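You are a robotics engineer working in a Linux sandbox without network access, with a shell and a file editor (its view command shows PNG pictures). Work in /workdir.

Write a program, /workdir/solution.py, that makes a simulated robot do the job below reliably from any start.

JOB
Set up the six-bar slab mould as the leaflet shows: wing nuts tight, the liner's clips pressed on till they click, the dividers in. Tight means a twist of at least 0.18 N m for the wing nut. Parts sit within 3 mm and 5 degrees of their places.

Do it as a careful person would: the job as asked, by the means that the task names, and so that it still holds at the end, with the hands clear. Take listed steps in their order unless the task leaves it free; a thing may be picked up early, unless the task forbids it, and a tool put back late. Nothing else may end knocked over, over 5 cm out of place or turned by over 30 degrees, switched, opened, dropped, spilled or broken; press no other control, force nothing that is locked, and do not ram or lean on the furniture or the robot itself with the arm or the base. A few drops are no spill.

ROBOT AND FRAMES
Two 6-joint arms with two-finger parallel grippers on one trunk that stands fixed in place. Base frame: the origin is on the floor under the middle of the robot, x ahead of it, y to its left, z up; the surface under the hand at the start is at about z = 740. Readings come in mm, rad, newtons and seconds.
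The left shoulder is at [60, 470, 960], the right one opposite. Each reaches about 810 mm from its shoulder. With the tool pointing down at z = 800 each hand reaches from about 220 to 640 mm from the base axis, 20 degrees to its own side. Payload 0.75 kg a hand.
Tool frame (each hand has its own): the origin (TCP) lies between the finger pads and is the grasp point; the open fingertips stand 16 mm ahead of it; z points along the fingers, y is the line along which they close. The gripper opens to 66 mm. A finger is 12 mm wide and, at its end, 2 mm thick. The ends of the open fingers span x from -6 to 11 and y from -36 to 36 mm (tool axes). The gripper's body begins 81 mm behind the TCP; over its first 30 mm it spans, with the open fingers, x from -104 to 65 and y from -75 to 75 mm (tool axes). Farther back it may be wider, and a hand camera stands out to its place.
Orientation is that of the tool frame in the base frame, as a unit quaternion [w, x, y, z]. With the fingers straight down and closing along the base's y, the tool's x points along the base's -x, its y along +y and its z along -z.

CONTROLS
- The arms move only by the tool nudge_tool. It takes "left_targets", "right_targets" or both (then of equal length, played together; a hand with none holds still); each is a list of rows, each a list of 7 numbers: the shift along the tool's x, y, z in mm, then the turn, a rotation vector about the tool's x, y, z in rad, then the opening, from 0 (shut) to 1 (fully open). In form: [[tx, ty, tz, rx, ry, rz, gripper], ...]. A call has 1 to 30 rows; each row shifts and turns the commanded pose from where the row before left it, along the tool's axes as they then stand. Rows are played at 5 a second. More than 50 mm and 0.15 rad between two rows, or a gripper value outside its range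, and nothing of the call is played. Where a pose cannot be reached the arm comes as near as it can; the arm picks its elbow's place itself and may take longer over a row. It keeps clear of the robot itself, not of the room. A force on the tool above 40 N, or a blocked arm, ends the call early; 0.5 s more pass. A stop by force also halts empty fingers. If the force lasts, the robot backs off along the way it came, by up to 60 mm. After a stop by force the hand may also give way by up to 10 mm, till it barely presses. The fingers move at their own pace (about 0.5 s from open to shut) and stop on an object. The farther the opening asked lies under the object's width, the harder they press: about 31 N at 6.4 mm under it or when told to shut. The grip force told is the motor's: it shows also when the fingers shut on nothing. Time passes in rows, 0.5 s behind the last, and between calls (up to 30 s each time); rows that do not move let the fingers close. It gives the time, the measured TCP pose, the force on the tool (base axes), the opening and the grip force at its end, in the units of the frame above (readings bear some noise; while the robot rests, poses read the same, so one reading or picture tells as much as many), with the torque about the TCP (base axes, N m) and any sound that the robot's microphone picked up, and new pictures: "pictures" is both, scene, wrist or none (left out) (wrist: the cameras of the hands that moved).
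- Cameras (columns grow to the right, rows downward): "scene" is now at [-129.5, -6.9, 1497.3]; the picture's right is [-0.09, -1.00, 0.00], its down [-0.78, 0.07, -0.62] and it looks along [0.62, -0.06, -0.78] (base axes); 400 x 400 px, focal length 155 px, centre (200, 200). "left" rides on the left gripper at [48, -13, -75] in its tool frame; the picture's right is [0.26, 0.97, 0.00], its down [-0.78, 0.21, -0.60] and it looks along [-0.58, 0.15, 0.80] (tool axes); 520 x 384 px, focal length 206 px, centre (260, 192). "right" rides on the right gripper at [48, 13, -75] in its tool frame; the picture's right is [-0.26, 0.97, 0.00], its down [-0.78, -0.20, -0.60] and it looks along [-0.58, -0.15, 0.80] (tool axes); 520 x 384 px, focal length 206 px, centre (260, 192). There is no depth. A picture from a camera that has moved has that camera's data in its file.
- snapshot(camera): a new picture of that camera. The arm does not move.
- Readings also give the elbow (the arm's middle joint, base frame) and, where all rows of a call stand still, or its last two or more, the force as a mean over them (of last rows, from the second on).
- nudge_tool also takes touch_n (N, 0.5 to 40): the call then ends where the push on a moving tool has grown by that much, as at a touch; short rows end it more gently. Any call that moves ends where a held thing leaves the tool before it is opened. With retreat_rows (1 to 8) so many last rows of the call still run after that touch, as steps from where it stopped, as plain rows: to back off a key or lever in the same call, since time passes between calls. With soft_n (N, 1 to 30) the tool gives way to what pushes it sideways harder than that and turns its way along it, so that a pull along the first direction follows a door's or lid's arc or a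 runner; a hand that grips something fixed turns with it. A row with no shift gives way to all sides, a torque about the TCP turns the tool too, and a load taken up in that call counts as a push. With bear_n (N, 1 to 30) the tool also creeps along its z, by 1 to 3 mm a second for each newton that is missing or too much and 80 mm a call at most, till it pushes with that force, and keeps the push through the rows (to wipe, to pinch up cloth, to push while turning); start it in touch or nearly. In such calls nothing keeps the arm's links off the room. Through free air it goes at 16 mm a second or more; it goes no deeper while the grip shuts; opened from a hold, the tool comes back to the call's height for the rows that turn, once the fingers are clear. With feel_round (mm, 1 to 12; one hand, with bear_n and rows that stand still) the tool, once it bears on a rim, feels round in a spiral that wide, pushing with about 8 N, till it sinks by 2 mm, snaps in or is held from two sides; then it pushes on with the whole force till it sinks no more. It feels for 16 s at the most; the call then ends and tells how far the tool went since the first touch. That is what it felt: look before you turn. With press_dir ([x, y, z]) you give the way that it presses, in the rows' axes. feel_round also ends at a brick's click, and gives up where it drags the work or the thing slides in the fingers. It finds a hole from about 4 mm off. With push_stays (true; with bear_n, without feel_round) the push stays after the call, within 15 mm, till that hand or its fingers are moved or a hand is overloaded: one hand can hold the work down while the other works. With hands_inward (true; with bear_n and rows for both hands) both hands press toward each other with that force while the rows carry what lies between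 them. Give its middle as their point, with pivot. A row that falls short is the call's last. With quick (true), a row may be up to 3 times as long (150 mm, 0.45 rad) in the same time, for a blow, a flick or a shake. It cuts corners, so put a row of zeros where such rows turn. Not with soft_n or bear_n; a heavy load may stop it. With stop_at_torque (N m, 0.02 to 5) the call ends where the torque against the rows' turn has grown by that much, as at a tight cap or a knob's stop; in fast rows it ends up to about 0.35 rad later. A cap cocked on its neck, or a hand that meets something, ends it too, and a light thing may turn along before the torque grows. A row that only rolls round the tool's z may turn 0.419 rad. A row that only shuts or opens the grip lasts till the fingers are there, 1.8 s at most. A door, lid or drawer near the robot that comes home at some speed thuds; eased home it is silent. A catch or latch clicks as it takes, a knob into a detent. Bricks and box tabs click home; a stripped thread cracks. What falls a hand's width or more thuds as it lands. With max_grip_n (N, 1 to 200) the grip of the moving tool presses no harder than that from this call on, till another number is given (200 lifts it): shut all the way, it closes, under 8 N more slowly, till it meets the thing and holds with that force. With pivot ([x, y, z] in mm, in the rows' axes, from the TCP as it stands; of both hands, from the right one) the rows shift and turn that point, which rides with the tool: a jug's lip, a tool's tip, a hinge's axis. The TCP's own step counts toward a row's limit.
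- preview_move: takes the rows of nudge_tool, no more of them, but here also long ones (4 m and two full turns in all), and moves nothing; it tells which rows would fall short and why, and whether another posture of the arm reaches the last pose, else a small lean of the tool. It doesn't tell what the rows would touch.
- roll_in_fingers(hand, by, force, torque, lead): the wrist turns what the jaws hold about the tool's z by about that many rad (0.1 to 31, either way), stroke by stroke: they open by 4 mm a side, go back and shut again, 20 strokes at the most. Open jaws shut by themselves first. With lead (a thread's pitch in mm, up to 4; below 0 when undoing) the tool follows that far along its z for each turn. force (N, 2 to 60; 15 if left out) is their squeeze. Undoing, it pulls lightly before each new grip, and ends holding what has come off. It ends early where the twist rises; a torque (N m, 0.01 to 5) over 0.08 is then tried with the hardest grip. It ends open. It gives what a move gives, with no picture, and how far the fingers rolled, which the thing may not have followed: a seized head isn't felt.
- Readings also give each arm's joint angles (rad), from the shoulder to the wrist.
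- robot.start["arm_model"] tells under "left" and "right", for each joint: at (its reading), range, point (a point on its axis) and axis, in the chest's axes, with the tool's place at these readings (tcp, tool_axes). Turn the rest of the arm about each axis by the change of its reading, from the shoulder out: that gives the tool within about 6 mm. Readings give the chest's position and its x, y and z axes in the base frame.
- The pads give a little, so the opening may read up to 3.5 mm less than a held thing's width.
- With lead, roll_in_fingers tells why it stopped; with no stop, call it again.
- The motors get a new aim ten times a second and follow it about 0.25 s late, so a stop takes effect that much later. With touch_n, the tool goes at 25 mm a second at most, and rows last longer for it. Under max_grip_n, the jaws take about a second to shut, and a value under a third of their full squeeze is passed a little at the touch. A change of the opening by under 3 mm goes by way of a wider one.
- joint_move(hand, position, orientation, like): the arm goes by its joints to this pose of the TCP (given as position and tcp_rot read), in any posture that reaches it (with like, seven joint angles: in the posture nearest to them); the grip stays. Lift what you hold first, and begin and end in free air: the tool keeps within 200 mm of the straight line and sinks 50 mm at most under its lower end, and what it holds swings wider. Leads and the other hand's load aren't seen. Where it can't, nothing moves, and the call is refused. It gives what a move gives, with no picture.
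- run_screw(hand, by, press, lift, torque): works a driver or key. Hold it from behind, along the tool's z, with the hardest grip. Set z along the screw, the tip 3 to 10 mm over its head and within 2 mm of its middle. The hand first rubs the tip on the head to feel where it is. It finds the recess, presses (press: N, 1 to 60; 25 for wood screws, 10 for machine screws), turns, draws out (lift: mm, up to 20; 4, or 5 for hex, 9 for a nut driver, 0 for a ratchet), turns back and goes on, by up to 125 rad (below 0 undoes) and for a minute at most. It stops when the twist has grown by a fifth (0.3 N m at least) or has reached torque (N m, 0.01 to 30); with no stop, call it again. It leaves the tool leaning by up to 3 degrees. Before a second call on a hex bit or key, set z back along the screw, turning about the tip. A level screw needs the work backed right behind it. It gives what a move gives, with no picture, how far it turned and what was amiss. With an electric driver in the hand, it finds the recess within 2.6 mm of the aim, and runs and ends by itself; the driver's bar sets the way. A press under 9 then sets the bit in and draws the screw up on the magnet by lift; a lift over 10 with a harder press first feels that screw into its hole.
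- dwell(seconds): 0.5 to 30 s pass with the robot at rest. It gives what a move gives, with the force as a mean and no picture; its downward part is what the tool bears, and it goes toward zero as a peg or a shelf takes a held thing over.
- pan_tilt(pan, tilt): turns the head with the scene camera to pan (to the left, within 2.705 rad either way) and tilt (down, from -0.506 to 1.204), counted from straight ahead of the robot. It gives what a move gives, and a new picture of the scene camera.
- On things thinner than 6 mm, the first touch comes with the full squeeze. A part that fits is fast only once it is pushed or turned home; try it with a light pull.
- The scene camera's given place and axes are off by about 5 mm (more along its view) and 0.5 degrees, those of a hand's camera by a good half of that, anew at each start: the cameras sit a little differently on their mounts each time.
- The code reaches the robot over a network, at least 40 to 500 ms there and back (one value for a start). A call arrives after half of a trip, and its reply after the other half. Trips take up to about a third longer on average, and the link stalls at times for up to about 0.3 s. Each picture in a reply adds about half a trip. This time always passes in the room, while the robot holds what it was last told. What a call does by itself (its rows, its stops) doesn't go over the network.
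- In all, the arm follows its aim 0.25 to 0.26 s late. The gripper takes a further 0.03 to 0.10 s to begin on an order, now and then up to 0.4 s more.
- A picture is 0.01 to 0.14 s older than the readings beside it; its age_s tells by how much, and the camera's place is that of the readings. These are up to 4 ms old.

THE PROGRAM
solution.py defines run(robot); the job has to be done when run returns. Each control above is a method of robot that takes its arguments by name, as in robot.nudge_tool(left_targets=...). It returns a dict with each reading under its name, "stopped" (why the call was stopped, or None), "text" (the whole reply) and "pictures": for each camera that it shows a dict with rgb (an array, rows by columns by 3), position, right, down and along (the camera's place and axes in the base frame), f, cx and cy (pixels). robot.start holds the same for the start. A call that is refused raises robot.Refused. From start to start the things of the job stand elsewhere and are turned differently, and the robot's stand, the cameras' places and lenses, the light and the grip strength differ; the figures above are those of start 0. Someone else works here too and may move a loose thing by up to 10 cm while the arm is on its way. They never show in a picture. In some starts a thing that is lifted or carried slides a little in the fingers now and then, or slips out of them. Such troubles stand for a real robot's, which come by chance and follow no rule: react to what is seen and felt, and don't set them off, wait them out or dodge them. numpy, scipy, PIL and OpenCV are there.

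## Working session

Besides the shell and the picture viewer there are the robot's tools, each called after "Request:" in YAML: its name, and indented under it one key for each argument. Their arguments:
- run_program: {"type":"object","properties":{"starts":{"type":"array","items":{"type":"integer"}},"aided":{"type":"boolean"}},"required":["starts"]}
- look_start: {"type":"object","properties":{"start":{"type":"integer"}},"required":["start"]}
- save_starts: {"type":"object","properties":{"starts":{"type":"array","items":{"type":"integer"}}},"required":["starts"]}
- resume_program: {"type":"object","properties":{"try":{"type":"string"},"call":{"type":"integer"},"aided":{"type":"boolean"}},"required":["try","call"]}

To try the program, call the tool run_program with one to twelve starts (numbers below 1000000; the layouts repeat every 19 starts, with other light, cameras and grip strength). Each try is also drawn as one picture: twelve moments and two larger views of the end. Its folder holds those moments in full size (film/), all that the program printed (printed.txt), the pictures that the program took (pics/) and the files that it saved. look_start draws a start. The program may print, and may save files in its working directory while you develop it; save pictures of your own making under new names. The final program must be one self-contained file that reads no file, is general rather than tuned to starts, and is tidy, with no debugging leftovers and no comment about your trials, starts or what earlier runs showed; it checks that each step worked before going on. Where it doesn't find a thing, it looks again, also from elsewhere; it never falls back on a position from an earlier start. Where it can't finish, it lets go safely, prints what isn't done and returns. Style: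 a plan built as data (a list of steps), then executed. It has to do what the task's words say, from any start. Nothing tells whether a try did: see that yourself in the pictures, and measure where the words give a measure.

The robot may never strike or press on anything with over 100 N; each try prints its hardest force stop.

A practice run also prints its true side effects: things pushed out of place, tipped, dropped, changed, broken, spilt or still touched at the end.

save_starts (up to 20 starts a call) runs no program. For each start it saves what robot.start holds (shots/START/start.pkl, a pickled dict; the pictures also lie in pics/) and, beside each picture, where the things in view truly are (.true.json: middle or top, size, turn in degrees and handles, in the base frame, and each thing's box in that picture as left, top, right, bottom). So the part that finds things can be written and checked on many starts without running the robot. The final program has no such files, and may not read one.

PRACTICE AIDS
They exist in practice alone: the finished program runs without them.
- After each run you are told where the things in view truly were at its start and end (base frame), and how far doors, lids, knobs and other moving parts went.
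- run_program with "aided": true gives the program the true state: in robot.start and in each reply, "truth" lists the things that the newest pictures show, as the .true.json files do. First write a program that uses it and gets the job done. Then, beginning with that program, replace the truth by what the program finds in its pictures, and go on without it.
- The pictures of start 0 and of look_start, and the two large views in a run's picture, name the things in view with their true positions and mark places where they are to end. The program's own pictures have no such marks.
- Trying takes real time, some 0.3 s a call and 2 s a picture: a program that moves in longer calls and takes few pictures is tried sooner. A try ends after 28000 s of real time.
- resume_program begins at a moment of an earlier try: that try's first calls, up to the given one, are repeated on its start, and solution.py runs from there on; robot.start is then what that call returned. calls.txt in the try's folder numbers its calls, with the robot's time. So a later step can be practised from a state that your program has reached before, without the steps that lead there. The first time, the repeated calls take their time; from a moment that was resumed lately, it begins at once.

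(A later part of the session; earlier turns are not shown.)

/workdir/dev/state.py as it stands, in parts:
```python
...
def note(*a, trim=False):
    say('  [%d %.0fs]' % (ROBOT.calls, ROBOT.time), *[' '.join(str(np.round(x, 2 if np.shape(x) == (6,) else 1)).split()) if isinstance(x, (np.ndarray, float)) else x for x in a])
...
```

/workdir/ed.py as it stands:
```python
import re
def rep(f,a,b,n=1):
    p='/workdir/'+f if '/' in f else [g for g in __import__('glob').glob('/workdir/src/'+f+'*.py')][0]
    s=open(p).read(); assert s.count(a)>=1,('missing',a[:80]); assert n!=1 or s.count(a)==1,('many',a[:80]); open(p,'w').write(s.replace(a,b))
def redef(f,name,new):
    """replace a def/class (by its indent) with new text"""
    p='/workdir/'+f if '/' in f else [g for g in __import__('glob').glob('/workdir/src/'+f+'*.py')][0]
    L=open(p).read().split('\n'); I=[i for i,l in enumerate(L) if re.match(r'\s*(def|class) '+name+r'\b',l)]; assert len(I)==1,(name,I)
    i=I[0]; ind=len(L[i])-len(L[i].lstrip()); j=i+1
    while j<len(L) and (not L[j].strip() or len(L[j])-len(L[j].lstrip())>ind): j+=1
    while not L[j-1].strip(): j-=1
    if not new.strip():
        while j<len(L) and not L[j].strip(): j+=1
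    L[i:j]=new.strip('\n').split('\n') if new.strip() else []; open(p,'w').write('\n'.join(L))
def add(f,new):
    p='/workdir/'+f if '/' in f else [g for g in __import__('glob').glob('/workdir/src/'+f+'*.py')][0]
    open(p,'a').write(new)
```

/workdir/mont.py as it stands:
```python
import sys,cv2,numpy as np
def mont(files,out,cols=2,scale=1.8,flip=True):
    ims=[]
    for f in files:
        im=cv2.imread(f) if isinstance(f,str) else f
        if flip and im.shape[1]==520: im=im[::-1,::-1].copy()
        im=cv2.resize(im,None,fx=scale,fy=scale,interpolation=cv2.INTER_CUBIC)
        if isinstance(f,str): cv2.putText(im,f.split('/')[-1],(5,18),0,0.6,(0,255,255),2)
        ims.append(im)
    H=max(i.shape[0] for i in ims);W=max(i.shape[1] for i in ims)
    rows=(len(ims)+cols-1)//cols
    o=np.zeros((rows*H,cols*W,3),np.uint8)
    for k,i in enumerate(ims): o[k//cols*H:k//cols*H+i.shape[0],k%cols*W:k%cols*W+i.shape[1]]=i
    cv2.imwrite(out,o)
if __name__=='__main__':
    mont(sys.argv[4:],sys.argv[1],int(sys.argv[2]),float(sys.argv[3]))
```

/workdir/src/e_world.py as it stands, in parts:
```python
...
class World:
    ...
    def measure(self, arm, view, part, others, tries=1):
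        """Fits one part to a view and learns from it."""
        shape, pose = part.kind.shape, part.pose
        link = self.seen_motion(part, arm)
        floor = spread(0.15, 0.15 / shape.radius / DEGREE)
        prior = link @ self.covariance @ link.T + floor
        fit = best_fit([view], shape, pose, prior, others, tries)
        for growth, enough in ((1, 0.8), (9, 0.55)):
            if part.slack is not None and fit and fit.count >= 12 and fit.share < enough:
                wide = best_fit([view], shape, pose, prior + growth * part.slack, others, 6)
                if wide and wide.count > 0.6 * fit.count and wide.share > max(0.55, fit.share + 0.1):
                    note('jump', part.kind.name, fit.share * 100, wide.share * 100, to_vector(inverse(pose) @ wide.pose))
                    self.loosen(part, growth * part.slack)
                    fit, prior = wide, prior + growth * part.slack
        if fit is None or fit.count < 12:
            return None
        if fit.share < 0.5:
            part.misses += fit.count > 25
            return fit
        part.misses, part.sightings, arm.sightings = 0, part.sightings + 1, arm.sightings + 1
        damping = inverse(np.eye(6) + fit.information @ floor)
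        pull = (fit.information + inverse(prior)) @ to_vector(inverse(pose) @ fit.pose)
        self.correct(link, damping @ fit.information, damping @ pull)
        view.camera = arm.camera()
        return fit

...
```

```bash
cd /workdir && cat src/c_*.py dev/harness.py dev/draw.py dev/state.py dev/full.py build.py lg.sh u7.py u8.py
```

```text
# ---------------------------------------------------------------- pictures and edges

RANDOM = np.random.default_rng(0)
TOP_TONES, SIDE_TONES, HUE_SPREAD = (np.array(column, np.float32) for column in zip(*COLOURS.values()))
ROOM, STEEL, GREEN = (MATERIALS.index(name) for name in ('room', 'steel', 'green'))


def tones(rgb):
    """Brightness, redness and blueness, on a scale that a change of light only shifts."""
    red, green, blue = np.moveaxis(np.log(np.asarray(rgb, np.float32) + 12), -1, 0)
    return np.stack([(red + green + blue) / 3, 2.5 * (red - green), 2.5 * (blue - green)], -1)


def lookup(image, pixels, outside=None):
    border = dict(borderMode=cv2.BORDER_REPLICATE) if outside is None else dict(borderValue=outside)
    return cv2.remap(image, np.ascontiguousarray(pixels, np.float32), None, cv2.INTER_LINEAR, **border)


class View:
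    """A picture with the pose of its camera; `hidden` marks the pixels that show the robot."""

    def __init__(self, picture, camera):
        self.camera, self.focal = camera, picture['f']
        self.middle = np.array([picture['cx'], picture['cy']]) - 0.5
        self.rgb = cv2.GaussianBlur(picture['rgb'].astype(np.float32), (0, 0), 0.6)
        self.light = cv2.GaussianBlur((picture['rgb'].astype(np.float32) / 255) ** 2.2, (0, 0), 0.6)
        self.tones = tones(self.rgb)
        self.size = np.array(self.rgb.shape[1::-1])
        self.hidden = np.zeros(self.rgb.shape[:2], np.float32)

    def pixels(self, local):
        return local[..., :2] / np.maximum(local[..., 2:], 1.0) * self.focal + self.middle

    def project(self, points):
        return self.pixels(apply(inverse(self.camera), points))

    def green_tint(self, things):
        """The camera's colour cast, from how the green board shows."""
        pixels = np.argwhere(self.hidden[::8, ::8] == 0) * 8
        material = cast(self.camera, things, (pixels[:, ::-1] - self.middle) / self.focal)[2]
        hues = (self.tones[tuple(pixels[material == GREEN].T)] - TOP_TONES[GREEN]) * (0, 1, 1)
        hues = hues[norm(hues) < 0.35]
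        return np.median(hues, 0) if len(hues) else np.zeros(3)

    def outline(self, clouds, grow=0):
        """The pixels within the outlines of convex clouds of points."""
        mask = np.zeros(self.hidden.shape, np.uint8)
        for cloud in clouds:
            local = apply(inverse(self.camera), cloud)
            ahead, behind = local[local[:, 2] >= 4], local[local[:, 2] < 4]
            if len(ahead):
                share = (ahead[:, None, 2:] - 4) / (ahead[:, None, 2:] - behind[:, 2:])
                cut = (ahead[:, None] + share * (behind - ahead[:, None])).reshape(-1, 3)
                cv2.fillConvexPoly(mask, cv2.convexHull(np.rint(self.pixels(np.vstack([ahead, cut]))).astype(np.int32)), 1)
        return (cv2.dilate if grow > 0 else cv2.erode)(mask, np.ones((2 * abs(grow) + 1,) * 2)) > 0

    def hide(self, clouds):
        """Hides what is dark or grey within the outlines of these clouds."""
        level = self.rgb.max(2)
        dark = (level < 75) & self.outline(clouds, 5)
        sheen = (level < 130) & (self.rgb.min(2) > 0.88 * level) & self.outline(clouds)
        hidden = cv2.morphologyEx((dark | sheen).astype(np.uint8), cv2.MORPH_CLOSE, np.ones((5, 5)))
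        self.hidden = cv2.dilate(hidden, np.ones((5, 5))).astype(np.float32)


def cast(camera, things, slopes):
    """Follows rays (x/z, y/z in the camera) into things, given as (shape, pose).

    Returns for each ray the depth, the thing's number, its material and the normal of the face that it hits."""
    planes, corners = [], []
    for shape, pose in things:
        local = inverse(pose) @ camera
        planes.append(shape.planes @ local)
        corners.append(apply(inverse(local), shape.corners))
    planes, corners = np.vstack(planes), np.vstack(corners)
    owner = np.concatenate([np.full(len(shape.solids), i) for i, (shape, _) in enumerate(things)])
    materials = np.concatenate([shape.materials for shape, _ in things])
    flat = corners[..., :2] / np.maximum(corners[..., 2:], 1e-3)
    low, high = flat.min(1), flat.max(1)
    near = np.flatnonzero((corners[..., 2].max(1) > 0) & (low < slopes.max(0)).all(1) & (high > slopes.min(0)).all(1))
    ray, solid = np.nonzero(((slopes[:, None] > low[near]) & (slopes[:, None] < high[near])).all(2))
    solid = near[solid]
    faces = planes[solid]
    rate = faces[..., 0] * slopes[ray, :1] + faces[..., 1] * slopes[ray, 1:] + faces[..., 2]
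    reach = -faces[..., 3] / np.where(np.abs(rate) < 1e-12, 1e-12, rate)
    entry = np.where(rate < 0, reach, -np.inf)
    face, entry = entry.argmax(1), entry.max(1)
    hits = np.flatnonzero((entry > 1) & (entry < np.where(rate >= 0, reach, np.inf).min(1)))
    hits = hits[np.argsort(-entry[hits])]
    depth, thing = np.full(len(slopes), 1e6), np.full(len(slopes), -1)
    material, normal = np.zeros(len(slopes), int), np.zeros((len(slopes), 3))
    depth[ray[hits]], thing[ray[hits]] = entry[hits], owner[solid[hits]]
    material[ray[hits]], normal[ray[hits]] = materials[solid[hits]], faces[hits, face[hits], :3] @ camera[:3, :3].T
    return depth, thing, material, normal


class Edges:
    """Points on the visible edges of one shape in one view, and what should show on either side of them."""

    def __init__(self, view, shape, pose, others):
        self.view = view
        local = inverse(view.camera) @ pose
        points = apply(local, shape.dots)
        pixels = view.pixels(points)
        keep = np.flatnonzero((points[:, 2] > 15) & (pixels > 2).all(1) & (pixels < view.size - 3).all(1))
        along = 10 * (view.pixels(points[keep] + 0.1 * shape.steps[keep] @ local[:3, :3].T) - pixels[keep])
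        gap = np.clip(norm(along).sum() / 900, 2.0, 6.0)
        spaced = np.diff(np.floor(np.cumsum(norm(along)) / gap + 0.5), prepend=0) > 0
        keep, across = keep[spaced], unit(along[spaced])[:, ::-1] * (-1, 1)
        self.count = 0
        if len(keep) < 6:
            return
        sides = np.vstack([pixels[keep] + offset * across for offset in (0.05, -0.05, 1.6, -1.6)])
        depth, thing, material, normal = (
            found.reshape(4, len(keep), *found.shape[1:])
            for found in cast(view.camera, [(shape, pose)] + others, (sides - view.middle) / view.focal))
        own = points[keep, 2]
        slack = 0.4 + 0.004 * own
        visible = (depth[:2].min(0) > own - slack) & ((thing[:2] == 0) & (np.abs(depth[:2] - own) < 4 * slack)).any(0)
        visible &= ((material[0] != material[1]) | ((normal[0] * normal[1]).sum(1) < 0.8)
                    | (np.abs(depth[0] - depth[1]) > 4 * slack))
        keep, material, up = keep[visible], material[:, visible], np.clip(normal[:, visible, 2:], 0, 1)
        self.count, self.pixels, self.across = len(keep), pixels[keep], across[visible]
        expected = TOP_TONES[material] * up + SIDE_TONES[material] * (1 - up)
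        self.expected, self.hue_spread = expected[2:], HUE_SPREAD[material[2:]]
        self.any_colour = np.isin(material[2:], (ROOM, STEEL)).any(0)
        points = points[keep]
        pull = self.across * view.focal / points[:, 2:]
        pull = np.c_[pull, -(pull * points[:, :2]).sum(1) / points[:, 2]] @ local[:3, :3]
        self.jacobian = np.c_[pull, np.cross(shape.dots[keep], pull)]

    def search(self, reach):
        """Looks across each edge, in half pixels: how well a step in colour fits there, and its exact offset."""
        offsets = np.arange(-reach - 3, reach + 3.01, 0.5)
        line = self.pixels[:, None] + self.across[:, None] * offsets[:, None]
        along = self.across[:, None, ::-1] * (1.2, -1.2)
        tone, light = (sum(lookup(image, line + k * along) for k in (-1, 0, 1)) / 3
                     for image in (self.view.tones, self.view.light))
        step, sharpness = tone[:, 9:-3] - tone[:, 3:-9], norm(light[:, 7:-5] - light[:, 5:-7])
        contrast = self.expected[0] - self.expected[1]
        agreement = (unit(step) * unit(contrast)[:, None]).sum(2)
        agreement[self.any_colour | (norm(contrast) < 0.25)] = 0.8
        score = np.clip((agreement - 0.2) / 0.5, 0, 1) * norm(step) ** 2 / (norm(step) ** 2 + 0.12 ** 2)
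        for side, expected, width in zip((tone[:, 10:-2], tone[:, 2:-10]), self.expected, self.hue_spread):
            width = width + 0.12 * norm(contrast[:, 1:])
            score *= 0.15 + 0.85 * np.exp(-0.125 * (norm(side[..., 1:] - expected[:, None, 1:]) / width[:, None]) ** 4)
        before, here, after = sharpness[:, :-2], sharpness[:, 1:-1], sharpness[:, 2:]
        peak = np.pad((here > before) & (here >= after), ((0, 0), (1, 1)))
        fine = np.pad(0.25 * (before - after) / np.minimum(before - 2 * here + after, -1e-9), ((0, 0), (1, 1)))
        hidden = lookup(self.view.hidden, line[:, 6:-6]) > 0.1
        return score * peak * ~hidden, offsets[6:-6] + np.clip(fine, -0.25, 0.25), hidden


@dataclass
class Fit:
    """A shape laid on pictures: its pose, what they tell about it, and the share of its edges that was found."""
    pose: np.ndarray
    information: np.ndarray
    count: int
    share: float


def rough_step(score, hidden, jacobian, prior, mean, doubt):
    """Draws poses and breeds the best ones: finds the right edges where many lie within `doubt` pixels."""
    middle, weight = score.shape[1] // 2, inverse(prior)
    seen = jacobian.T @ jacobian / len(jacobian)
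    rows = np.arange(len(score))[::len(score) // 250 + 1]
    steps, brood, width = np.zeros((1, 6)), 700, doubt
    for sigma in np.geomspace(max(doubt / 3, 0.9), 0.8, 4):
        scatter = np.linalg.cholesky(inverse(weight * doubt / width / 1.5 + seen / (2 * width) ** 2))
        steps = np.vstack([steps, np.repeat(steps, brood, 0) + RANDOM.standard_normal((len(steps) * brood, 6)) @ scatter.T])
        near = ndimage.gaussian_filter1d(score[rows], 2 * sigma, axis=1, mode='constant') * 5 * sigma
        table = np.log(0.25 + np.where(hidden[rows], 0.3, np.minimum(near, 1)))
        table[:, [0, -1]] = np.log(0.3)
        columns = np.clip(np.rint(2 * steps @ jacobian[rows].T) + middle, 0, 2 * middle).astype(int)
        merit = 0.3 * table[np.arange(len(rows)), columns].sum(1) - 0.5 * ((steps - mean) @ weight * (steps - mean)).sum(1)
        steps, brood, width = steps[np.argsort(-merit)[:20]], 25, 0.15 * sigma
    return steps[0]


def fit_shape(views, shape, believed, prior, others, start=None):
    """Moves a shape, within the prior covariance of its believed pose, until its edges lie on those of the views."""
    pose, weight, fit, doubt = believed if start is None else start, inverse(prior), None, None
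    for _ in range(4):
        edges = [found for found in (Edges(view, shape, pose, others) for view in views) if found.count]
        if sum(found.count for found in edges) < 8:
            return None
        jacobian = np.vstack([found.jacobian for found in edges])
        doubt = doubt or np.sqrt(np.percentile((jacobian @ prior * jacobian).sum(1), 80))
        reach = int(np.clip(3.5 * doubt + 1, 3, 36))
        score, offset, hidden = map(np.vstack, zip(*(found.search(reach) for found in edges)))
        mean = to_vector(inverse(pose) @ believed)
        step = rough_step(score, hidden, jacobian, prior, mean, doubt) if doubt > 1 else np.zeros(6)
        for sigma in (1.3, 1.0, 0.8, 0.6, 0.6):
            miss = offset - (jacobian @ step)[:, None]
            near = score * np.exp(-0.5 * (miss / sigma) ** 2)
            found = near.sum(1)
            trust = found / (found + 0.15) / (3 * sigma ** 2)
            information = jacobian.T @ (jacobian * trust[:, None])
            pull = jacobian.T @ (trust * (near * miss).sum(1) / (found + 1e-9))
            step = step + np.linalg.solve(information + weight, pull + weight @ (mean - step))
        moved = jacobian @ step
        shown = ~hidden[np.arange(len(moved)), np.clip(np.rint(2 * moved) + 2 * reach, 0, 4 * reach).astype(int)]
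        pose = pose @ from_vector(step)
        fit = Fit(pose, information, int(shown.sum()), float(np.minimum(found[shown] * 2, 1).sum() / max(shown.sum(), 1)))
        doubt = min(0.35 * np.abs(moved).max(), 0.6 * doubt)
        if np.abs(moved).max() < 2.5:
            break
    return fit


def best_fit(views, shape, believed, prior, others, tries):
    """The best of several fits that begin at different poses."""
    starts = [None] + [believed @ from_vector(step) for step in RANDOM.multivariate_normal(np.zeros(6), prior, tries - 1)]
    fits = [fit_shape(views, shape, believed, prior, others, start) for start in starts]
    return max(filter(None, fits), key=lambda fit: fit.share * fit.count / (fit.count + 15), default=None)
import pickle, time, os, sys, traceback
np.set_printoptions(precision=2, suppress=True, linewidth=220)
LOG = open("log.txt", "a", buffering=1)
def say(*a): print(*a, file=LOG)
class Rec:
    """dev wrapper: counts calls, keeps replies"""
    def __init__(s, robot, calls=0, keep=False):
        s._r = robot; s.start = robot.start; s.Refused = robot.Refused; s.calls = calls; s.keep = keep; s.log = []; s.last = robot.start
        s.truth = robot.start.get('truth'); s.lastname = None; s.info = {}; s.pics = 0; s.time = robot.start.get('time', 0)
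    def __getattr__(s, name):
        f = getattr(s._r, name)
        def call(**kw):
            r = f(**kw); s.calls += 1; s.lastname = name; s.time = r.get('time', s.time); s.pics += len(r.get('pictures') or {})
            if 'left_position' in r: s.last = r; s.moved = s.calls
            if r.get('truth'): s.truth = r['truth']
            if s.keep: s.log.append((name, kw, r))
            L = [l for l in r.get('text', '').split('\n') if l.strip() and not l.startswith(('time:', 'left_', 'right_', 'chest', 'head pan', 'left joints allow', 'right joints allow', 'truth', 'picture'))]
            if L and name != 'snapshot': say('   !!', s.calls, name, ' | '.join(L)[:400])
            return r
        return call
def draw(view, things, scale=2, crop=None, mask=True):
    im = np.clip(view.rgb, 0, 255).astype(np.uint8)[:, :, ::-1].copy()
    if mask: im[view.hidden > 0] = im[view.hidden > 0] // 2 + np.array([30, 0, 0], np.uint8)
    im = cv2.resize(im, None, fx=scale, fy=scale, interpolation=cv2.INTER_CUBIC)
    for i, (shape, pose) in enumerate(things):
        e = Edges(view, shape, pose, things[:i] + things[i + 1:])
        if not e.count: continue
        sc, off, hid = e.search(3); f = (sc * np.exp(-.5 * (off / .6) ** 2)).sum(1)
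        for u, w, h in zip(e.pixels, f, hid[:, 6]):
            if not h: cv2.circle(im, tuple(int(v) for v in ((u + .5) * scale - .5) * 16), 13, (0, 255, 0) if w > .3 else (0, 255, 255) if w > .12 else (255, 0, 255), -1, cv2.LINE_AA, 4)
    if crop is not None:
        c, r = crop; c = np.clip(np.array(c), r, view.size - r); x0, y0 = ((c - r) * scale).astype(int); im = im[y0:y0 + int(2 * r * scale), x0:x0 + int(2 * r * scale)]
    return im[::-1, ::-1].copy()
import io, hashlib
KINDLIST = [BOARD, BASE, EMPTY_NEST, LONG_WALL, END_WALL, NUT, LINER, CLIP, LONG_DIVIDER, SHORT_DIVIDER]
CLASSES = dict(World=World, Arm=Arm, Part=Part)
class P(pickle.Pickler):
    def persistent_id(s, o):
        if isinstance(o, Kind): return ('k', KINDLIST.index(o))
        if isinstance(o, type) and o in CLASSES.values(): return ('c', o.__name__)
class U(pickle.Unpickler):
    def persistent_load(s, p): return KINDLIST[p[1]] if p[0] == 'k' else CLASSES[p[1]]
import glob
def startno(): return int(os.getcwd().split('start')[-1].split('_')[0])
def checkpoint(robot, world, label, extra=None):
    os.makedirs('/workdir/states', exist_ok=True); r = robot.last
    name = '/workdir/states/%d_%.1f_%s.pkl' % (startno(), r['time'], '_'.join('%.1f' % v for v in list(r['left_position']) + list(r['right_position'])))
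    with open(name, 'wb') as f: P(f).dump((world, robot.moved, extra, robot.info))
    say('CHECKPOINT', label, 'call', robot.moved, 't %.0f' % robot.time)
def restore(robot):
    r = robot.start; here = np.r_[r['time'], r['left_position'], r['right_position']]
    F = sorted(glob.glob('/workdir/states/%d_*.pkl' % startno()), key=lambda f: norm(np.array(os.path.basename(f)[:-4].split('_')[1:], float) - here))
    say('restored', F[0], here)
    world, robot.calls, extra, robot.info = U(open(F[0], 'rb')).load(); return world, extra
BOARDS = [(482,-80),(532,-30),(482,20),(532,-30),(432,-30),(482,20),(482,20),(532,20),(482,20),(482,20),(532,20),(482,20),(432,-30),(482,20),(482,-30),(432,70),(482,-30),(482,-80),(482,20)]
KINDS = {'long wall':LONG_WALL,'end wall':END_WALL,'small liner':LINER,'long divider':LONG_DIVIDER,'short divider':SHORT_DIVIDER,'wing nut':NUT,'liner clip':CLIP,'mould base':BASE}
def layout(): return int(os.getcwd().split('start')[-1].split('_')[0]) % 19
def truth_of(robot, kind, near):
    ts = [(np.array(t['centre']) - [*BOARDS[layout()], 749], t['yaw'], t['tilt']) for t in robot.truth or [] if KINDS.get(t['name']) is kind]
    return min(ts, key=lambda t: norm(t[0] - near), default=None)
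def add_truth(world):
    for t in pickle.load(open('/workdir/truth.pkl', 'rb'))[layout()]:
        k = KINDS.get(t['name'])
        if k and k is not BASE:
            T = frame(None, t['c']) @ turn(2, t['yaw'] * DEGREE) @ frame(None, -k.shape.centre)
            if k is LONG_WALL and t['tilt'] > 80: T = frame(None, t['c']) @ turn(2, t['yaw'] * DEGREE) @ turn(0, np.pi / 2) @ shift(z=-31)
            world.add(k, T, spread((1.5, 1.5, 1), (1 + t['tilt'] % 90 * .7,) * 2 + (2,)))
ROBOT = None
def note(*a, trim=False):
    say('  [%d %.0fs]' % (ROBOT.calls, ROBOT.time), *[' '.join(str(np.round(x, 2 if np.shape(x) == (6,) else 1)).split()) if isinstance(x, (np.ndarray, float)) else x for x in a])
SHOTS = [0]
def spy(on=True):
    """saves an overlay of every absorbed view"""
    ab = World.absorb
    def absorb(s, arm, picture):
        v = ab(s, arm, picture); os.makedirs('o', exist_ok=True); SHOTS[0] += 1
        pickle.dump((ROBOT.calls, arm.name, v.camera, v.focal, np.median(arm.tints, 0), np.packbits(v.hidden > 0), [(KINDLIST.index(p.kind), p.pose, p.holder and p.holder.name, p.goal is not None) for p in [s.board] + s.parts], arm.tool(), arm.opening), open('views.pkl', 'ab'))
        cv2.imwrite('o/%03d_%s.jpg' % (ROBOT.calls, arm.name), draw(v, s.things(), 2, mask=False)); return v
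    World.absorb = absorb
    op = Mover.play
    def play(s, arm, path, *a, **k):
        q0 = arm.joints
        try: return op(s, arm, path, *a, **k)
        finally:
            t = [p for p in path if p is not None]
            if t:
                e = arm.joints - t[-1]
                pickle.dump((arm.name, ROBOT.calls, q0, np.array(t), arm.aim, arm.joints, arm.weight(t[-1]), arm.held and arm.held.kind.name, sys._getframe(2).f_code.co_name), open('plays.pkl', 'ab'))
                if VERBOSE or np.abs(e).max() > 0.04: say('      play', ROBOT.calls, arm.name, len(path), 'e', (e * 1e3).round(0), 'w %.1f' % arm.opening, *((t[-1],) if np.abs(e).max() > 0.06 else ()))
    Mover.play = play
VERBOSE = 0
_run = run
def print(*a):
    say('TROUBLE' if ': ' in a[0] and not a[0].startswith('Not') else 'END', *a)
    if not ': ' in a[0] or a[0].startswith('Not'): sys.stdout.write('%s t=%.0f troubles=%d\n' % (a[0][:150], ROBOT.time, TR[0]))
    else: TR[0] += 1
TR = [0]
def run(robot):
    global ROBOT
    ROBOT = robot = Rec(robot); spy()
    def wrap(f):
        def g(fitter, step):
            say('STEP', step.name, '[%d %.0fs cpu %.0f]' % (robot.calls, robot.time, time.process_time()))
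            with open('state_%03d.pkl' % robot.calls, 'wb') as o: P(o).dump((fitter.world, robot.calls, step.name, {}))
            return f(fitter, step)
        return g
    for step in PLAN: step.action = wrap(step.action)
    PLAN[:] = [s for i, s in enumerate(PLAN) if i not in SKIP]
    try: _run(robot)
    except Exception: say(traceback.format_exc()); sys.stdout.write('crashed\n')
SKIP = ()
import sys,glob
src=''.join(open(f).read() for f in sorted(glob.glob('/workdir/src/*.py')))
open('/workdir/prog.py','w').write(src)
if len(sys.argv)>1:
    tail='' if sys.argv[1]=='final' else '\n\n'+''.join(open('/workdir/dev/%s.py'%n).read() for n in ('harness','draw','state'))+'\n'+open('/workdir/dev/%s.py'%sys.argv[1]).read()
    open('/workdir/solution.py','w').write(src+tail)
#!/bin/bash
# lg.sh RUN [tail]
for d in runs/$1*; do echo "== $d"; grep -v '^    [^ ]\|^     *[~^]\|^  File.*solution.py.*in run$\|^Traceback' $d/log.txt | tail -${2:-40} | cut -c1-${3:-200}; done
from dv import *
from u8 import desc,world
for s in eval(sys.argv[1]):
    print('== layout',s,BOARDS[s]); w,f=world(s)
    for st in PLAN:
        if not st.kind or st.name.startswith('tighten'): continue
        t0=time.time(); seat=f.seat_of(st); c=[(Planner(w,p).way(seat),p) for p in w.parts if p.kind is st.kind and not p.seated]; ok=[x for x in c if x[0]]
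        if not ok: print('  ',st.name,'NO WAY',[(p.middle.round(),len(Planner(w,p).picks())) for _,p in c]); p=c[0][1]; p.place=seat.goals[0]; p.seated=True; continue
        (cost,take,stop,pl),p=min(ok,key=lambda x:x[0][0]); m=p.middle.round(); p.place=pl.pose; p.seated=True
        if len(sys.argv)<3 or cost>float(sys.argv[2]): print('  %-19s %4.1f'%(st.name[6:],cost),m,desc(take),'|',stop and '%s t%d %s'%(stop.pose[:3,3].round(),np.degrees(np.arccos(stop.pose[2,2])),desc(stop)),'|',desc(pl),'%d/%d %.1fs'%(len(ok),len(c),time.time()-t0))
from dv import *
def desc(m):
    T=m.tool; q,c=m.arm.solve(T); g=m.grasp.pose; return '%s w%d x%+d ln%d az%d cam%+.1f c%.1f e%d'%(m.arm.name[0],m.grasp.width,g[0,3]+16*g[0,2],np.degrees(np.arccos(-T[2,2])),np.degrees(np.arctan2(T[1,2],T[0,2])),T[2,0],m.cost,m.early)
def world(s):
    d=pickle.load(open(f'shots/{s}/start.pkl','rb')); w=World(d,shift(*BOARDS[s],749)); w.surveyed=True; f=Fitter(None,w)
    for t in truths(s):
        if t['name'] in KINDS:
            T=truepose(t)
            if t['name']=='long wall' and t['tilt']>80: T=frame(None,t['c'])@turn(2,t['yaw']*DEGREE)@turn(0,np.pi/2)@shift(z=-31)
            elif t['tilt']>3:
                k=KINDS[t['name']]; fs=find(views(s),k,w.things(),t['c'][:2,None]+(-25,25),1); 
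                T=identify(views(s),k,fs[0].pose,w.things(),1).pose; print('   odd',t['name'],t['tilt'],np.degrees(np.arccos(T[2,2])).round())
            w.add(KINDS[t['name']],T,spread(1,1))
    return w,f
```

Request:
run_program:
  starts: [2,15]
  aided: true

```text
start 2: the program crashed; ended at 0 s after 0 calls; force stops 0; side effects: none; picture: runs/033_start2/film.png
truly, at the start (base frame, mm): long wall middle [482.0, 215.0, 780.0], turned 0.0 degrees; end wall middle [552.0, 330.0, 780.0], turned 0.0 degrees; long wall middle [539.0, 500.0, 771.0], turned 165.0 degrees; end wall middle [552.0, 390.0, 780.0], turned 0.0 degrees; small liner middle [578.0, -376.0, 780.0], turned 119.0 degrees; long divider middle [447.0, -280.0, 780.0], turned -90.0 degrees; short divider middle [402.0, -280.0, 780.0], turned -90.0 degrees; short divider middle [357.0, -280.0, 780.0], turned -90.0 degrees; wing nut middle [356.0, 63.0, 758.0], turned 91.0 degrees; wing nut middle [304.0, 227.0, 749.0], turned -3.0 degrees; wing nut middle [631.0, 265.0, 758.0], turned 90.0 degrees; wing nut middle [357.0, 487.0, 749.0], turned -127.0 degrees; liner clip middle [352.0, 367.0, 763.0], turned 148.0 degrees; liner clip middle [303.0, -133.0, 754.0], turned -62.0 degrees; liner clip middle [596.0, -177.0, 763.0], turned -36.0 degrees; liner clip middle [295.0, -221.0, 754.0], turned 85.0 degrees
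truly, at the end (base frame, mm): long wall middle [482.0, 215.0, 780.0], turned 0.0 degrees; end wall middle [552.0, 330.0, 780.0], turned 0.0 degrees; long wall middle [539.0, 500.0, 771.0], turned 165.0 degrees; end wall middle [552.0, 390.0, 780.0], turned 0.0 degrees; small liner middle [578.0, -376.0, 780.0], turned 119.0 degrees; long divider middle [447.0, -280.0, 780.0], turned -90.0 degrees; short divider middle [402.0, -280.0, 780.0], turned -90.0 degrees; short divider middle [357.0, -280.0, 780.0], turned -90.0 degrees; wing nut middle [356.0, 63.0, 758.0], turned 91.0 degrees; wing nut middle [304.0, 227.0, 749.0], turned -3.0 degrees; wing nut middle [631.0, 265.0, 758.0], turned 90.0 degrees; wing nut middle [357.0, 487.0, 749.0], turned -127.0 degrees; liner clip middle [352.0, 367.0, 763.0], turned 148.0 degrees; liner clip middle [303.0, -133.0, 754.0], turned -62.0 degrees; liner clip middle [596.0, -177.0, 763.0], turned -36.0 degrees; liner clip middle [295.0, -221.0, 754.0], turned 85.0 degrees
Traceback (most recent call last):
  File "solution.py", line 2215, in run
    try: _run(robot)
         ~~~~^^^^^^^
  File "solution.py", line 2098, in run
    results[step] = step.action(fitter, step)
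                    ~~~~~~~~~~~^^^^^^^^^^^^^^
  File "solution.py", line 2209, in g
    say('STEP', step.name, '[%d %.0fs cpu %.0f]' % (robot.calls, robot.time, time.process_time()))
    ~~~^^^^^^^^^^^^^^^^^^^^^^^^^^^^^^^^^^^^^^^^^^^^^^^^^^^^^^^^^^^^^^^^^^^^^^^^^^^^^^^^^^^^^^^^^^^
  File "solution.py", line 2109, in say
    def say(*a): print(*a, file=LOG)
                 ~~~~~^^^^^^^^^^^^^^
TypeError: print() got an unexpected keyword argument 'file'

During handling of the above exception, another exception occurred:

Traceback (most recent call last):
  File "solution.py", line 2216, in run
    except Exception: say(traceback.format_exc()); sys.stdout.write('crashed\n')
                      ~~~^^^^^^^^^^^^^^^^^^^^^^^^
  File "solution.py", line 2109, in say
    def say(*a): print(*a, file=LOG)
                 ~~~~~^^^^^^^^^^^^^^
TypeError: print() got an unexpected keyword argument 'file'

start 15: the program crashed; ended at 0 s after 0 calls; force stops 0; side effects: none; picture: runs/033_start15/film.png
truly, at the start (base frame, mm): long wall middle [432.0, 265.0, 780.0], turned 0.0 degrees; end wall middle [502.0, 380.0, 780.0], turned 0.0 degrees; long wall middle [432.0, 320.0, 780.0], turned 0.0 degrees; end wall middle [502.0, 440.0, 780.0], turned 0.0 degrees; small liner middle [525.0, -317.0, 780.0], turned 147.0 degrees; long divider middle [397.0, -230.0, 780.0], turned -90.0 degrees; short divider middle [352.0, -230.0, 780.0], turned -90.0 degrees; short divider middle [307.0, -230.0, 780.0], turned -90.0 degrees; wing nut middle [575.0, 519.0, 749.0], turned 54.0 degrees; wing nut middle [449.0, 567.0, 749.0], turned -176.0 degrees; wing nut middle [326.0, 185.0, 758.0], turned 115.0 degrees; liner clip middle [380.0, 460.0, 763.0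], turned -104.0 degrees; liner clip middle [554.0, -136.0, 763.0], turned 142.0 degrees; liner clip middle [317.0, 35.0, 763.0], turned 90.0 degrees; liner clip middle [496.0, -150.0, 763.0], turned -21.0 degrees; slab mould board middle [432.0, 70.0, 755.0], turned -90.0 degrees
truly, at the end (base frame, mm): long wall middle [432.0, 265.0, 780.0], turned 0.0 degrees; end wall middle [502.0, 380.0, 780.0], turned 0.0 degrees; long wall middle [432.0, 320.0, 780.0], turned 0.0 degrees; end wall middle [502.0, 440.0, 780.0], turned 0.0 degrees; small liner middle [525.0, -317.0, 780.0], turned 147.0 degrees; long divider middle [397.0, -230.0, 780.0], turned -90.0 degrees; short divider middle [352.0, -230.0, 780.0], turned -90.0 degrees; short divider middle [307.0, -230.0, 780.0], turned -90.0 degrees; wing nut middle [575.0, 519.0, 749.0], turned 54.0 degrees; wing nut middle [449.0, 567.0, 749.0], turned -176.0 degrees; wing nut middle [326.0, 185.0, 758.0], turned 115.0 degrees; liner clip middle [380.0, 460.0, 763.0], turned -104.0 degrees; liner clip middle [554.0, -136.0, 763.0], turned 142.0 degrees; liner clip middle [317.0, 35.0, 763.0], turned 90.0 degrees; liner clip middle [496.0, -150.0, 763.0], turned -21.0 degrees; slab mould board middle [432.0, 70.0, 755.0], turned -90.0 degrees
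Traceback (most recent call last):
  File "solution.py", line 2215, in run
    try: _run(robot)
         ~~~~^^^^^^^
  File "solution.py", line 2098, in run
    results[step] = step.action(fitter, step)
                    ~~~~~~~~~~~^^^^^^^^^^^^^^
  File "solution.py", line 2209, in g
    say('STEP', step.name, '[%d %.0fs cpu %.0f]' % (robot.calls, robot.time, time.process_time()))
    ~~~^^^^^^^^^^^^^^^^^^^^^^^^^^^^^^^^^^^^^^^^^^^^^^^^^^^^^^^^^^^^^^^^^^^^^^^^^^^^^^^^^^^^^^^^^^^
  File "solution.py", line 2109, in say
    def say(*a): print(*a, file=LOG)
                 ~~~~~^^^^^^^^^^^^^^
TypeError: print() got an unexpected keyword argument 'file'

During handling of the above exception, another exception occurred:

Traceback (most recent call last):
  File "solution.py", line 2216, in run
    except Exception: say(traceback.format_exc()); sys.stdout.write('crashed\n')
                      ~~~^^^^^^^^^^^^^^^^^^^^^^^^
  File "solution.py", line 2109, in say
    def say(*a): print(*a, file=LOG)
                 ~~~~~^^^^^^^^^^^^^^
TypeError: print() got an unexpected keyword argument 'file'
```

```bash
cd /workdir && sed -i 's/^def say(\*a): print(\*a, file=LOG)/import builtins\ndef say(*a): builtins.print(*a, file=LOG)/' dev/harness.py && python3 build.py full && python3 -c "import solution"; rm -f log.txt
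```

```text
(no output)
```

Request:
run_program:
  starts: [2,15]
  aided: true

```text
start 2: the program ran to its end; ended at 138 s after 48 calls; force stops 0; side effects: none; picture: runs/034_start2/film.png
truly, at the start (base frame, mm): long wall middle [482.0, 215.0, 780.0], turned 0.0 degrees; end wall middle [552.0, 330.0, 780.0], turned 0.0 degrees; long wall middle [539.0, 500.0, 771.0], turned 165.0 degrees; end wall middle [552.0, 390.0, 780.0], turned 0.0 degrees; small liner middle [578.0, -376.0, 780.0], turned 119.0 degrees; long divider middle [447.0, -280.0, 780.0], turned -90.0 degrees; short divider middle [402.0, -280.0, 780.0], turned -90.0 degrees; short divider middle [357.0, -280.0, 780.0], turned -90.0 degrees; wing nut middle [356.0, 63.0, 758.0], turned 91.0 degrees; wing nut middle [304.0, 227.0, 749.0], turned -3.0 degrees; wing nut middle [631.0, 265.0, 758.0], turned 90.0 degrees; wing nut middle [357.0, 487.0, 749.0], turned -127.0 degrees; liner clip middle [352.0, 367.0, 763.0], turned 148.0 degrees; liner clip middle [303.0, -133.0, 754.0], turned -62.0 degrees; liner clip middle [596.0, -177.0, 763.0], turned -36.0 degrees; liner clip middle [295.0, -221.0, 754.0], turned 85.0 degrees
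truly, at the end (base frame, mm): long wall middle [482.0, 215.0, 780.0], turned 0.0 degrees; end wall middle [552.0, 330.0, 780.0], turned 0.0 degrees; long wall middle [597.0, 19.0, 794.0], turned 90.0 degrees; end wall middle [552.0, 390.0, 780.0], turned 0.0 degrees; small liner middle [578.0, -376.0, 780.0], turned 119.0 degrees; long divider middle [447.0, -280.0, 780.0], turned -90.0 degrees; short divider middle [402.0, -280.0, 780.0], turned -90.0 degrees; short divider middle [357.0, -280.0, 780.0], turned -90.0 degrees; liner clip middle [352.0, 367.0, 763.0], turned 148.0 degrees; liner clip middle [303.0, -133.0, 754.0], turned -62.0 degrees; liner clip middle [295.0, -221.0, 754.0], turned 85.0 degrees; mould base middle [522.0, 20.0, 791.0], turned -90.0 degrees; slab mould board middle [482.0, 20.0, 755.0], turned -90.0 degrees; leaflet middle [769.0, 27.0, 873.0], turned -86.0 degrees
crashed

start 15: the program ran to its end; ended at 135 s after 48 calls; force stops 0; side effects: none; picture: runs/034_start15/film.png
truly, at the start (base frame, mm): long wall middle [432.0, 265.0, 780.0], turned 0.0 degrees; end wall middle [502.0, 380.0, 780.0], turned 0.0 degrees; long wall middle [432.0, 320.0, 780.0], turned 0.0 degrees; end wall middle [502.0, 440.0, 780.0], turned 0.0 degrees; small liner middle [525.0, -317.0, 780.0], turned 147.0 degrees; long divider middle [397.0, -230.0, 780.0], turned -90.0 degrees; short divider middle [352.0, -230.0, 780.0], turned -90.0 degrees; short divider middle [307.0, -230.0, 780.0], turned -90.0 degrees; wing nut middle [575.0, 519.0, 749.0], turned 54.0 degrees; wing nut middle [449.0, 567.0, 749.0], turned -176.0 degrees; wing nut middle [326.0, 185.0, 758.0], turned 115.0 degrees; liner clip middle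 [380.0, 460.0, 763.0], turned -104.0 degrees; liner clip middle [554.0, -136.0, 763.0], turned 142.0 degrees; liner clip middle [317.0, 35.0, 763.0], turned 90.0 degrees; liner clip middle [496.0, -150.0, 763.0], turned -21.0 degrees; slab mould board middle [432.0, 70.0, 755.0], turned -90.0 degrees
truly, at the end (base frame, mm): long wall middle [545.0, 70.0, 794.0], turned 90.0 degrees; end wall middle [502.0, 380.0, 780.0], turned 0.0 degrees; long wall middle [432.0, 320.0, 780.0], turned 0.0 degrees; end wall middle [502.0, 440.0, 780.0], turned 0.0 degrees; small liner middle [525.0, -317.0, 780.0], turned 147.0 degrees; long divider middle [397.0, -230.0, 780.0], turned -90.0 degrees; short divider middle [352.0, -230.0, 780.0], turned -90.0 degrees; short divider middle [307.0, -230.0, 780.0], turned -90.0 degrees; liner clip middle [380.0, 460.0, 763.0], turned -104.0 degrees; liner clip middle [554.0, -136.0, 763.0], turned 142.0 degrees; liner clip middle [317.0, 35.0, 763.0], turned 90.0 degrees; mould base middle [472.0, 70.0, 791.0], turned -90.0 degrees; slab mould board middle [432.0, 70.0, 755.0], turned -90.0 degrees; leaflet middle [739.0, 137.0, 873.0], turned -89.0 degrees
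crashed
```

```bash
cd /workdir && ./lg.sh 034 60 220
```

```text
== runs/034_start15
STEP find the parts [0 0s cpu 1]
  [24 70s] found long wall 86.6 [ -0.3 195.2 30.6] 0.3
  [24 70s] found long wall 74.2 [ -0.1 250.3 30.6] 0.2
  [24 70s] found end wall 90.0 [ 70.1 370.8 30. ] 0.2
  [24 70s] found end wall 81.2 [ 70.1 310.4 30.1] 0.1
  [24 70s] found liner 77.4 [ 93.1 -387.6 30.6] 0.5
  [24 70s] found long divider 81.9 [ -35. -300.4 30.1] 0.3
  [24 70s] found short divider 89.7 [ -80.1 -300.6 30.2] 0.2
  [24 70s] found short divider 73.5 [-125.3 -300.1 30.5] 0.2
  [24 70s] found clip 73.1 [-52.2 390.4 15. ] 2.6
  [24 70s] found clip 73.0 [-116.1 -34.7 12.5] 3.7
  [24 70s] found clip 72.2 [ 64.2 -220.2 13.7] 2.3
  [24 70s] found clip 72.0 [ 123.4 -205. 12.6] 2.2
  [24 70s] found wing nut 85.9 [-106.5 115.5 8.6] 0.4
  [24 70s] found wing nut 84.4 [ 17.5 498.4 -1.3] 2.1
  [24 70s] found wing nut 81.3 [-165.5 103.4 -0.5] 1.4
  [24 70s] found wing nut 70.4 [143.8 450.4 -1.4] 1.8
STEP put on the far long wall [24 70s cpu 21]
  [28 99s] took long wall left w 18 17.4 True lean 30.1 [ 1.5 -1.3 1. ]
  [29 101s] approach left early 0.0 lean 29.9 cost 0.2
  [31 111s] watcher True
  [32 112s] jump long wall 51.4 68.1 [-3.24 0.04 16.37 0. -0.03 -0.01]
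  [33 112s] jump long wall 36.5 90.0 [ 2.98 -0.91 -16.87 -0.02 0.02 0.01]
  [34 115s] jump long wall 54.6 68.5 [-1.41 0.39 16.74 0.01 -0.03 -0.01]
  [35 115s] jump long wall 35.2 89.1 [ 0.85 -0.83 -16.39 -0.01 0.03 0.01]
  [37 118s] align [-0.6 -0.2 -1.9] [0.6 0.2 2.1] 0
  [40 120s] depth [[-0.2 -0.9 70.3] [ 0.4 -0.9 64.5]] 0
  [43 127s] depth [[ 0.3 0.9 64.9] [-0.3 0.8 59.8]] 0
  [44 131s] down [[ 0.7 0.1 -0.2] [ 0.4 0.1 -0.2]]
  [48 135s] left at [[-0.4 0.2 0.1] [-0.3 0.2 0.7]] 0 (array([113.,   0.,  45.]), 90.0, 0)
STEP put on the near long wall [48 135s cpu 33]
  File "solution.py", line 2211, in g
_pickle.PicklingError: Can't pickle <class '<run_path>.Grasp'>: import of module '<run_path>' failed

== runs/034_start2
STEP find the parts [0 0s cpu 0]
  [24 70s] found long wall 85.7 [ -0.5 195.2 30.4] 0.1
  [24 70s] found long wall 84.9 [ 56.8 480.9 21.5] 0.3
  [24 70s] found end wall 81.6 [ 69.9 310.4 30.5] 0.2
  [24 70s] found end wall 73.3 [ 70.1 370.7 30.2] 0.2
  [24 70s] found liner 76.1 [ 96.1 -396.4 30.3] 0.6
  [24 70s] found long divider 83.7 [ -35.2 -300. 31. ] 0.2
  [24 70s] found short divider 83.0 [-125.3 -300.2 30.9] 0.1
  [24 70s] found short divider 79.1 [ -80.3 -300.1 30.8] 0.2
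  [24 70s] found clip 79.7 [ 114.2 -197.4 13.8] 1.1
  [24 70s] found clip 71.8 [-180. -153.3 4.2] 2.0
  [24 70s] found clip 71.1 [-130.3 347.4 14. ] 2.0
  [24 70s] found clip 67.1 [-187.5 -240.9 4.5] 2.6
  [24 70s] found wing nut 85.2 [-126.5 43.3 8.4] 2.0
  [24 70s] found wing nut 76.9 [-179.3 207.4 -1.3] 0.6
  [24 70s] found wing nut 76.1 [-125.7 467.7 -0.5] 0.8
  [24 70s] found wing nut 75.7 [148.9 245.5 8.3] 1.0
STEP put on the far long wall [24 70s cpu 24]
  [30 104s] took long wall left w 18 17.6 True lean 44.8 [-1.4 0.8 -0.5]
  [31 106s] approach left early 0.0 lean 44.5 cost 1.5
  [36 121s] watcher True
  [40 125s] align [-0.7 0.5 -5.1] [0.9 0.5 5.4] 0
  [43 128s] depth [[-0.4 0.5 63. ] [-0.2 0.4 64.3]] 0
  [44 133s] down [[ 1.4 -0.6 1.6] [ 0.6 -0.6 -0.1]]
  [48 137s] left at [[ 0.7 -1.4 1.4] [ 1.1 -1.4 0.1]] 0 (array([115.,  -1.,  45.]), 90.0, 0)
STEP put on the near long wall [48 137s cpu 33]
  File "solution.py", line 2211, in g
_pickle.PicklingError: Can't pickle <class '<run_path>.Grasp'>: import of module '<run_path>' failed
```

```bash
cd /workdir && sed -i 's/^CLASSES = dict(World=World, Arm=Arm, Part=Part)/CLASSES = dict(World=World, Arm=Arm, Part=Part, Grasp=Grasp)/' dev/state.py && python3 build.py full && cat ov.py && ls runs/034_start15/o | tail -22 | tr '\n' ' ' && python3 mont.py v/m.png 2 0.8 runs/034_start15/o/{030_left,032_left,033_right,037_right}.jpg
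```

```text
"""ov.py RUN cols scale calls... : montage of overlays (nearest call; suffix l/r picks a hand; p prefix = plain picture)"""
import sys,glob,os
from mont import mont
d=glob.glob('/workdir/runs/%s*'%sys.argv[1])[0]; out=[]
for a in sys.argv[4:]:
    F=sorted(glob.glob(d+'/o/*.jpg')); 
    if a[-1] in 'lr': F=[f for f in F if os.path.basename(f)[:-4].split('_')[1][0]==a[-1]]; a=a[:-1]
    out.append(min(F,key=lambda f:abs(int(os.path.basename(f).split('_')[0])-int(a))))
mont(out,'/workdir/v/m.png',int(sys.argv[2]),float(sys.argv[3]))
019_right.jpg 020_right.jpg 021_right.jpg 022_right.jpg 023_right.jpg 024_right.jpg 025_left.jpg 026_left.jpg 029_left.jpg 030_left.jpg 031_right.jpg 032_left.jpg 033_right.jpg 034_left.jpg 035_right.jpg 036_left.jpg 037_right.jpg 039_left.jpg 040_right.jpg 042_left.jpg 043_right.jpg 048_left.jpg 
```

View /workdir/v/m.png

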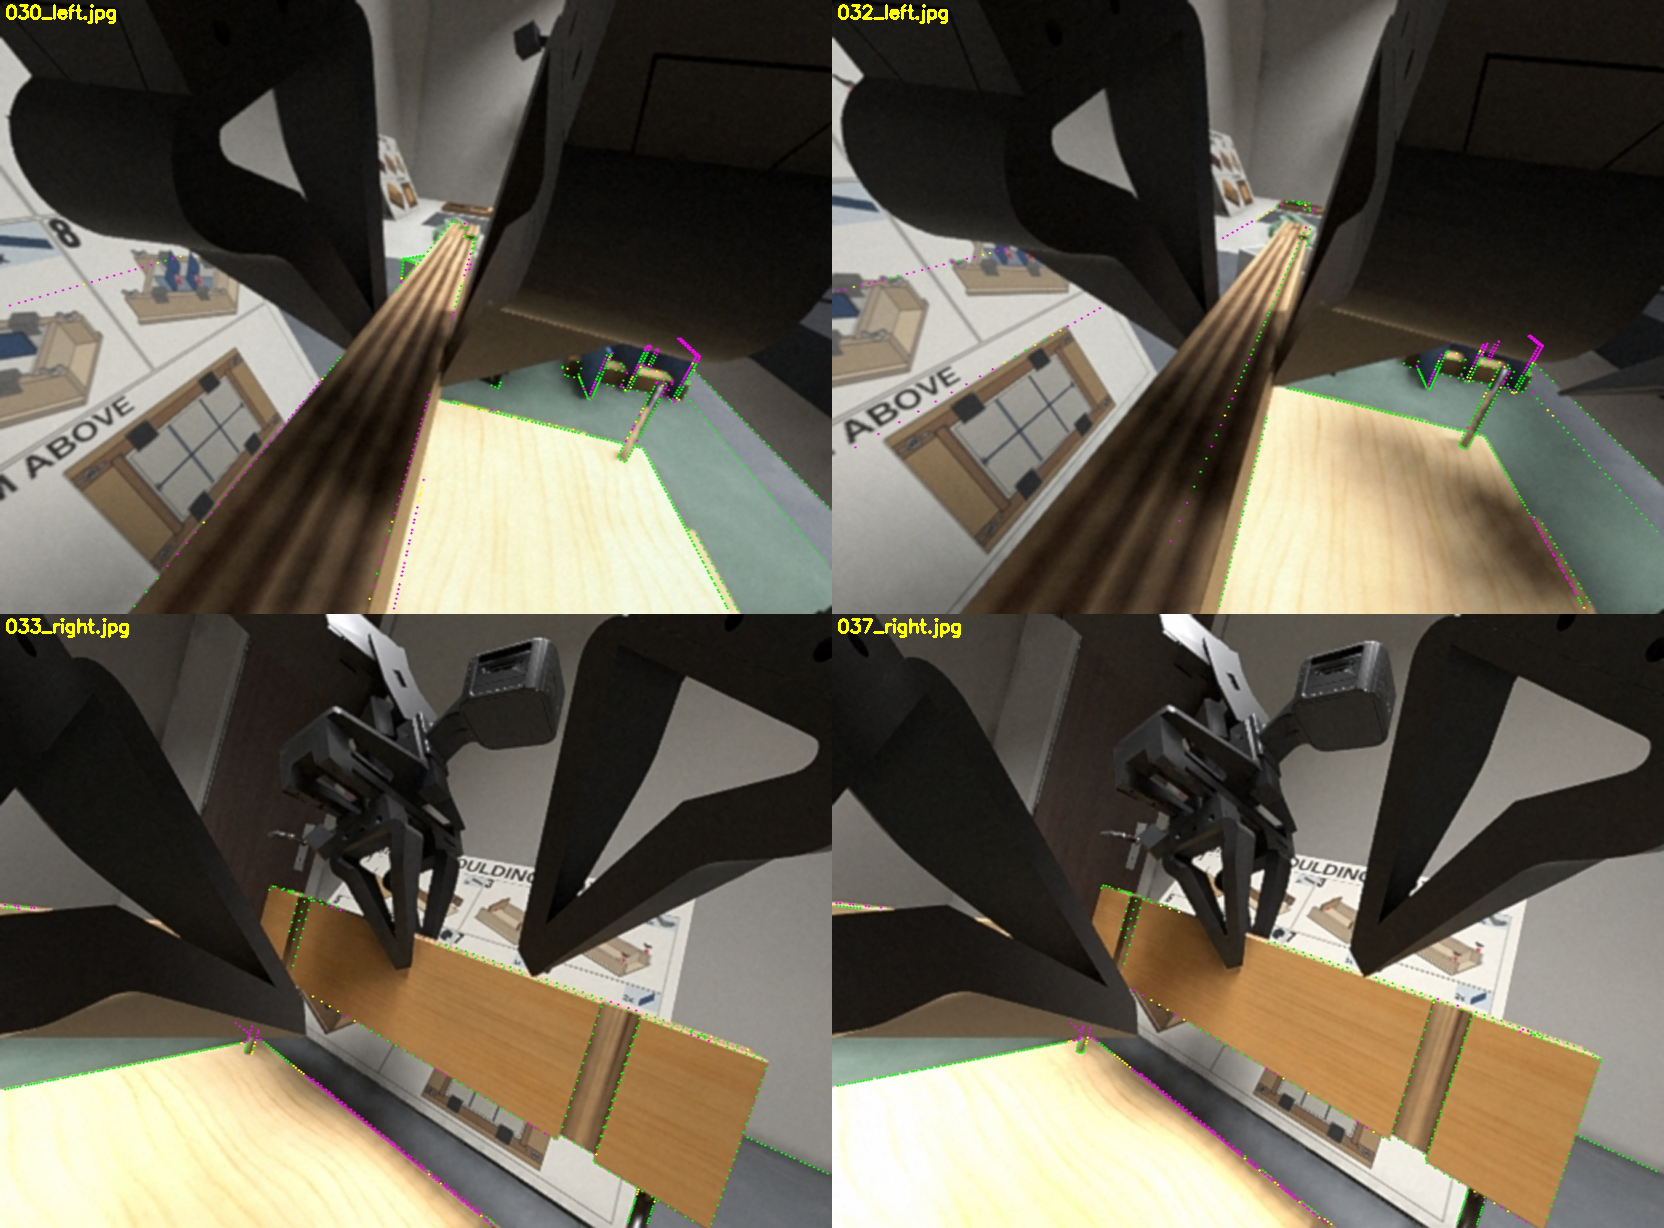

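```bash
cd /workdir && python3 - <<'E'
from ed import *
rep('e_',"""                if wide and wide.count > 0.6 * fit.count and wide.share > max(0.55, fit.share + 0.1):
                    note('jump', part.kind.name, fit.share * 100, wide.share * 100, to_vector""","""                if wide and wide.share * wide.count > 1.15 * fit.share * fit.count and wide.share > max(0.6, fit.share + 0.1):
                    note('jump', arm.name, part.kind.name, fit.share * 100, fit.count, wide.share * 100, wide.count, to_vector""")
E
python3 build.py full
```

```text
(no output)
```

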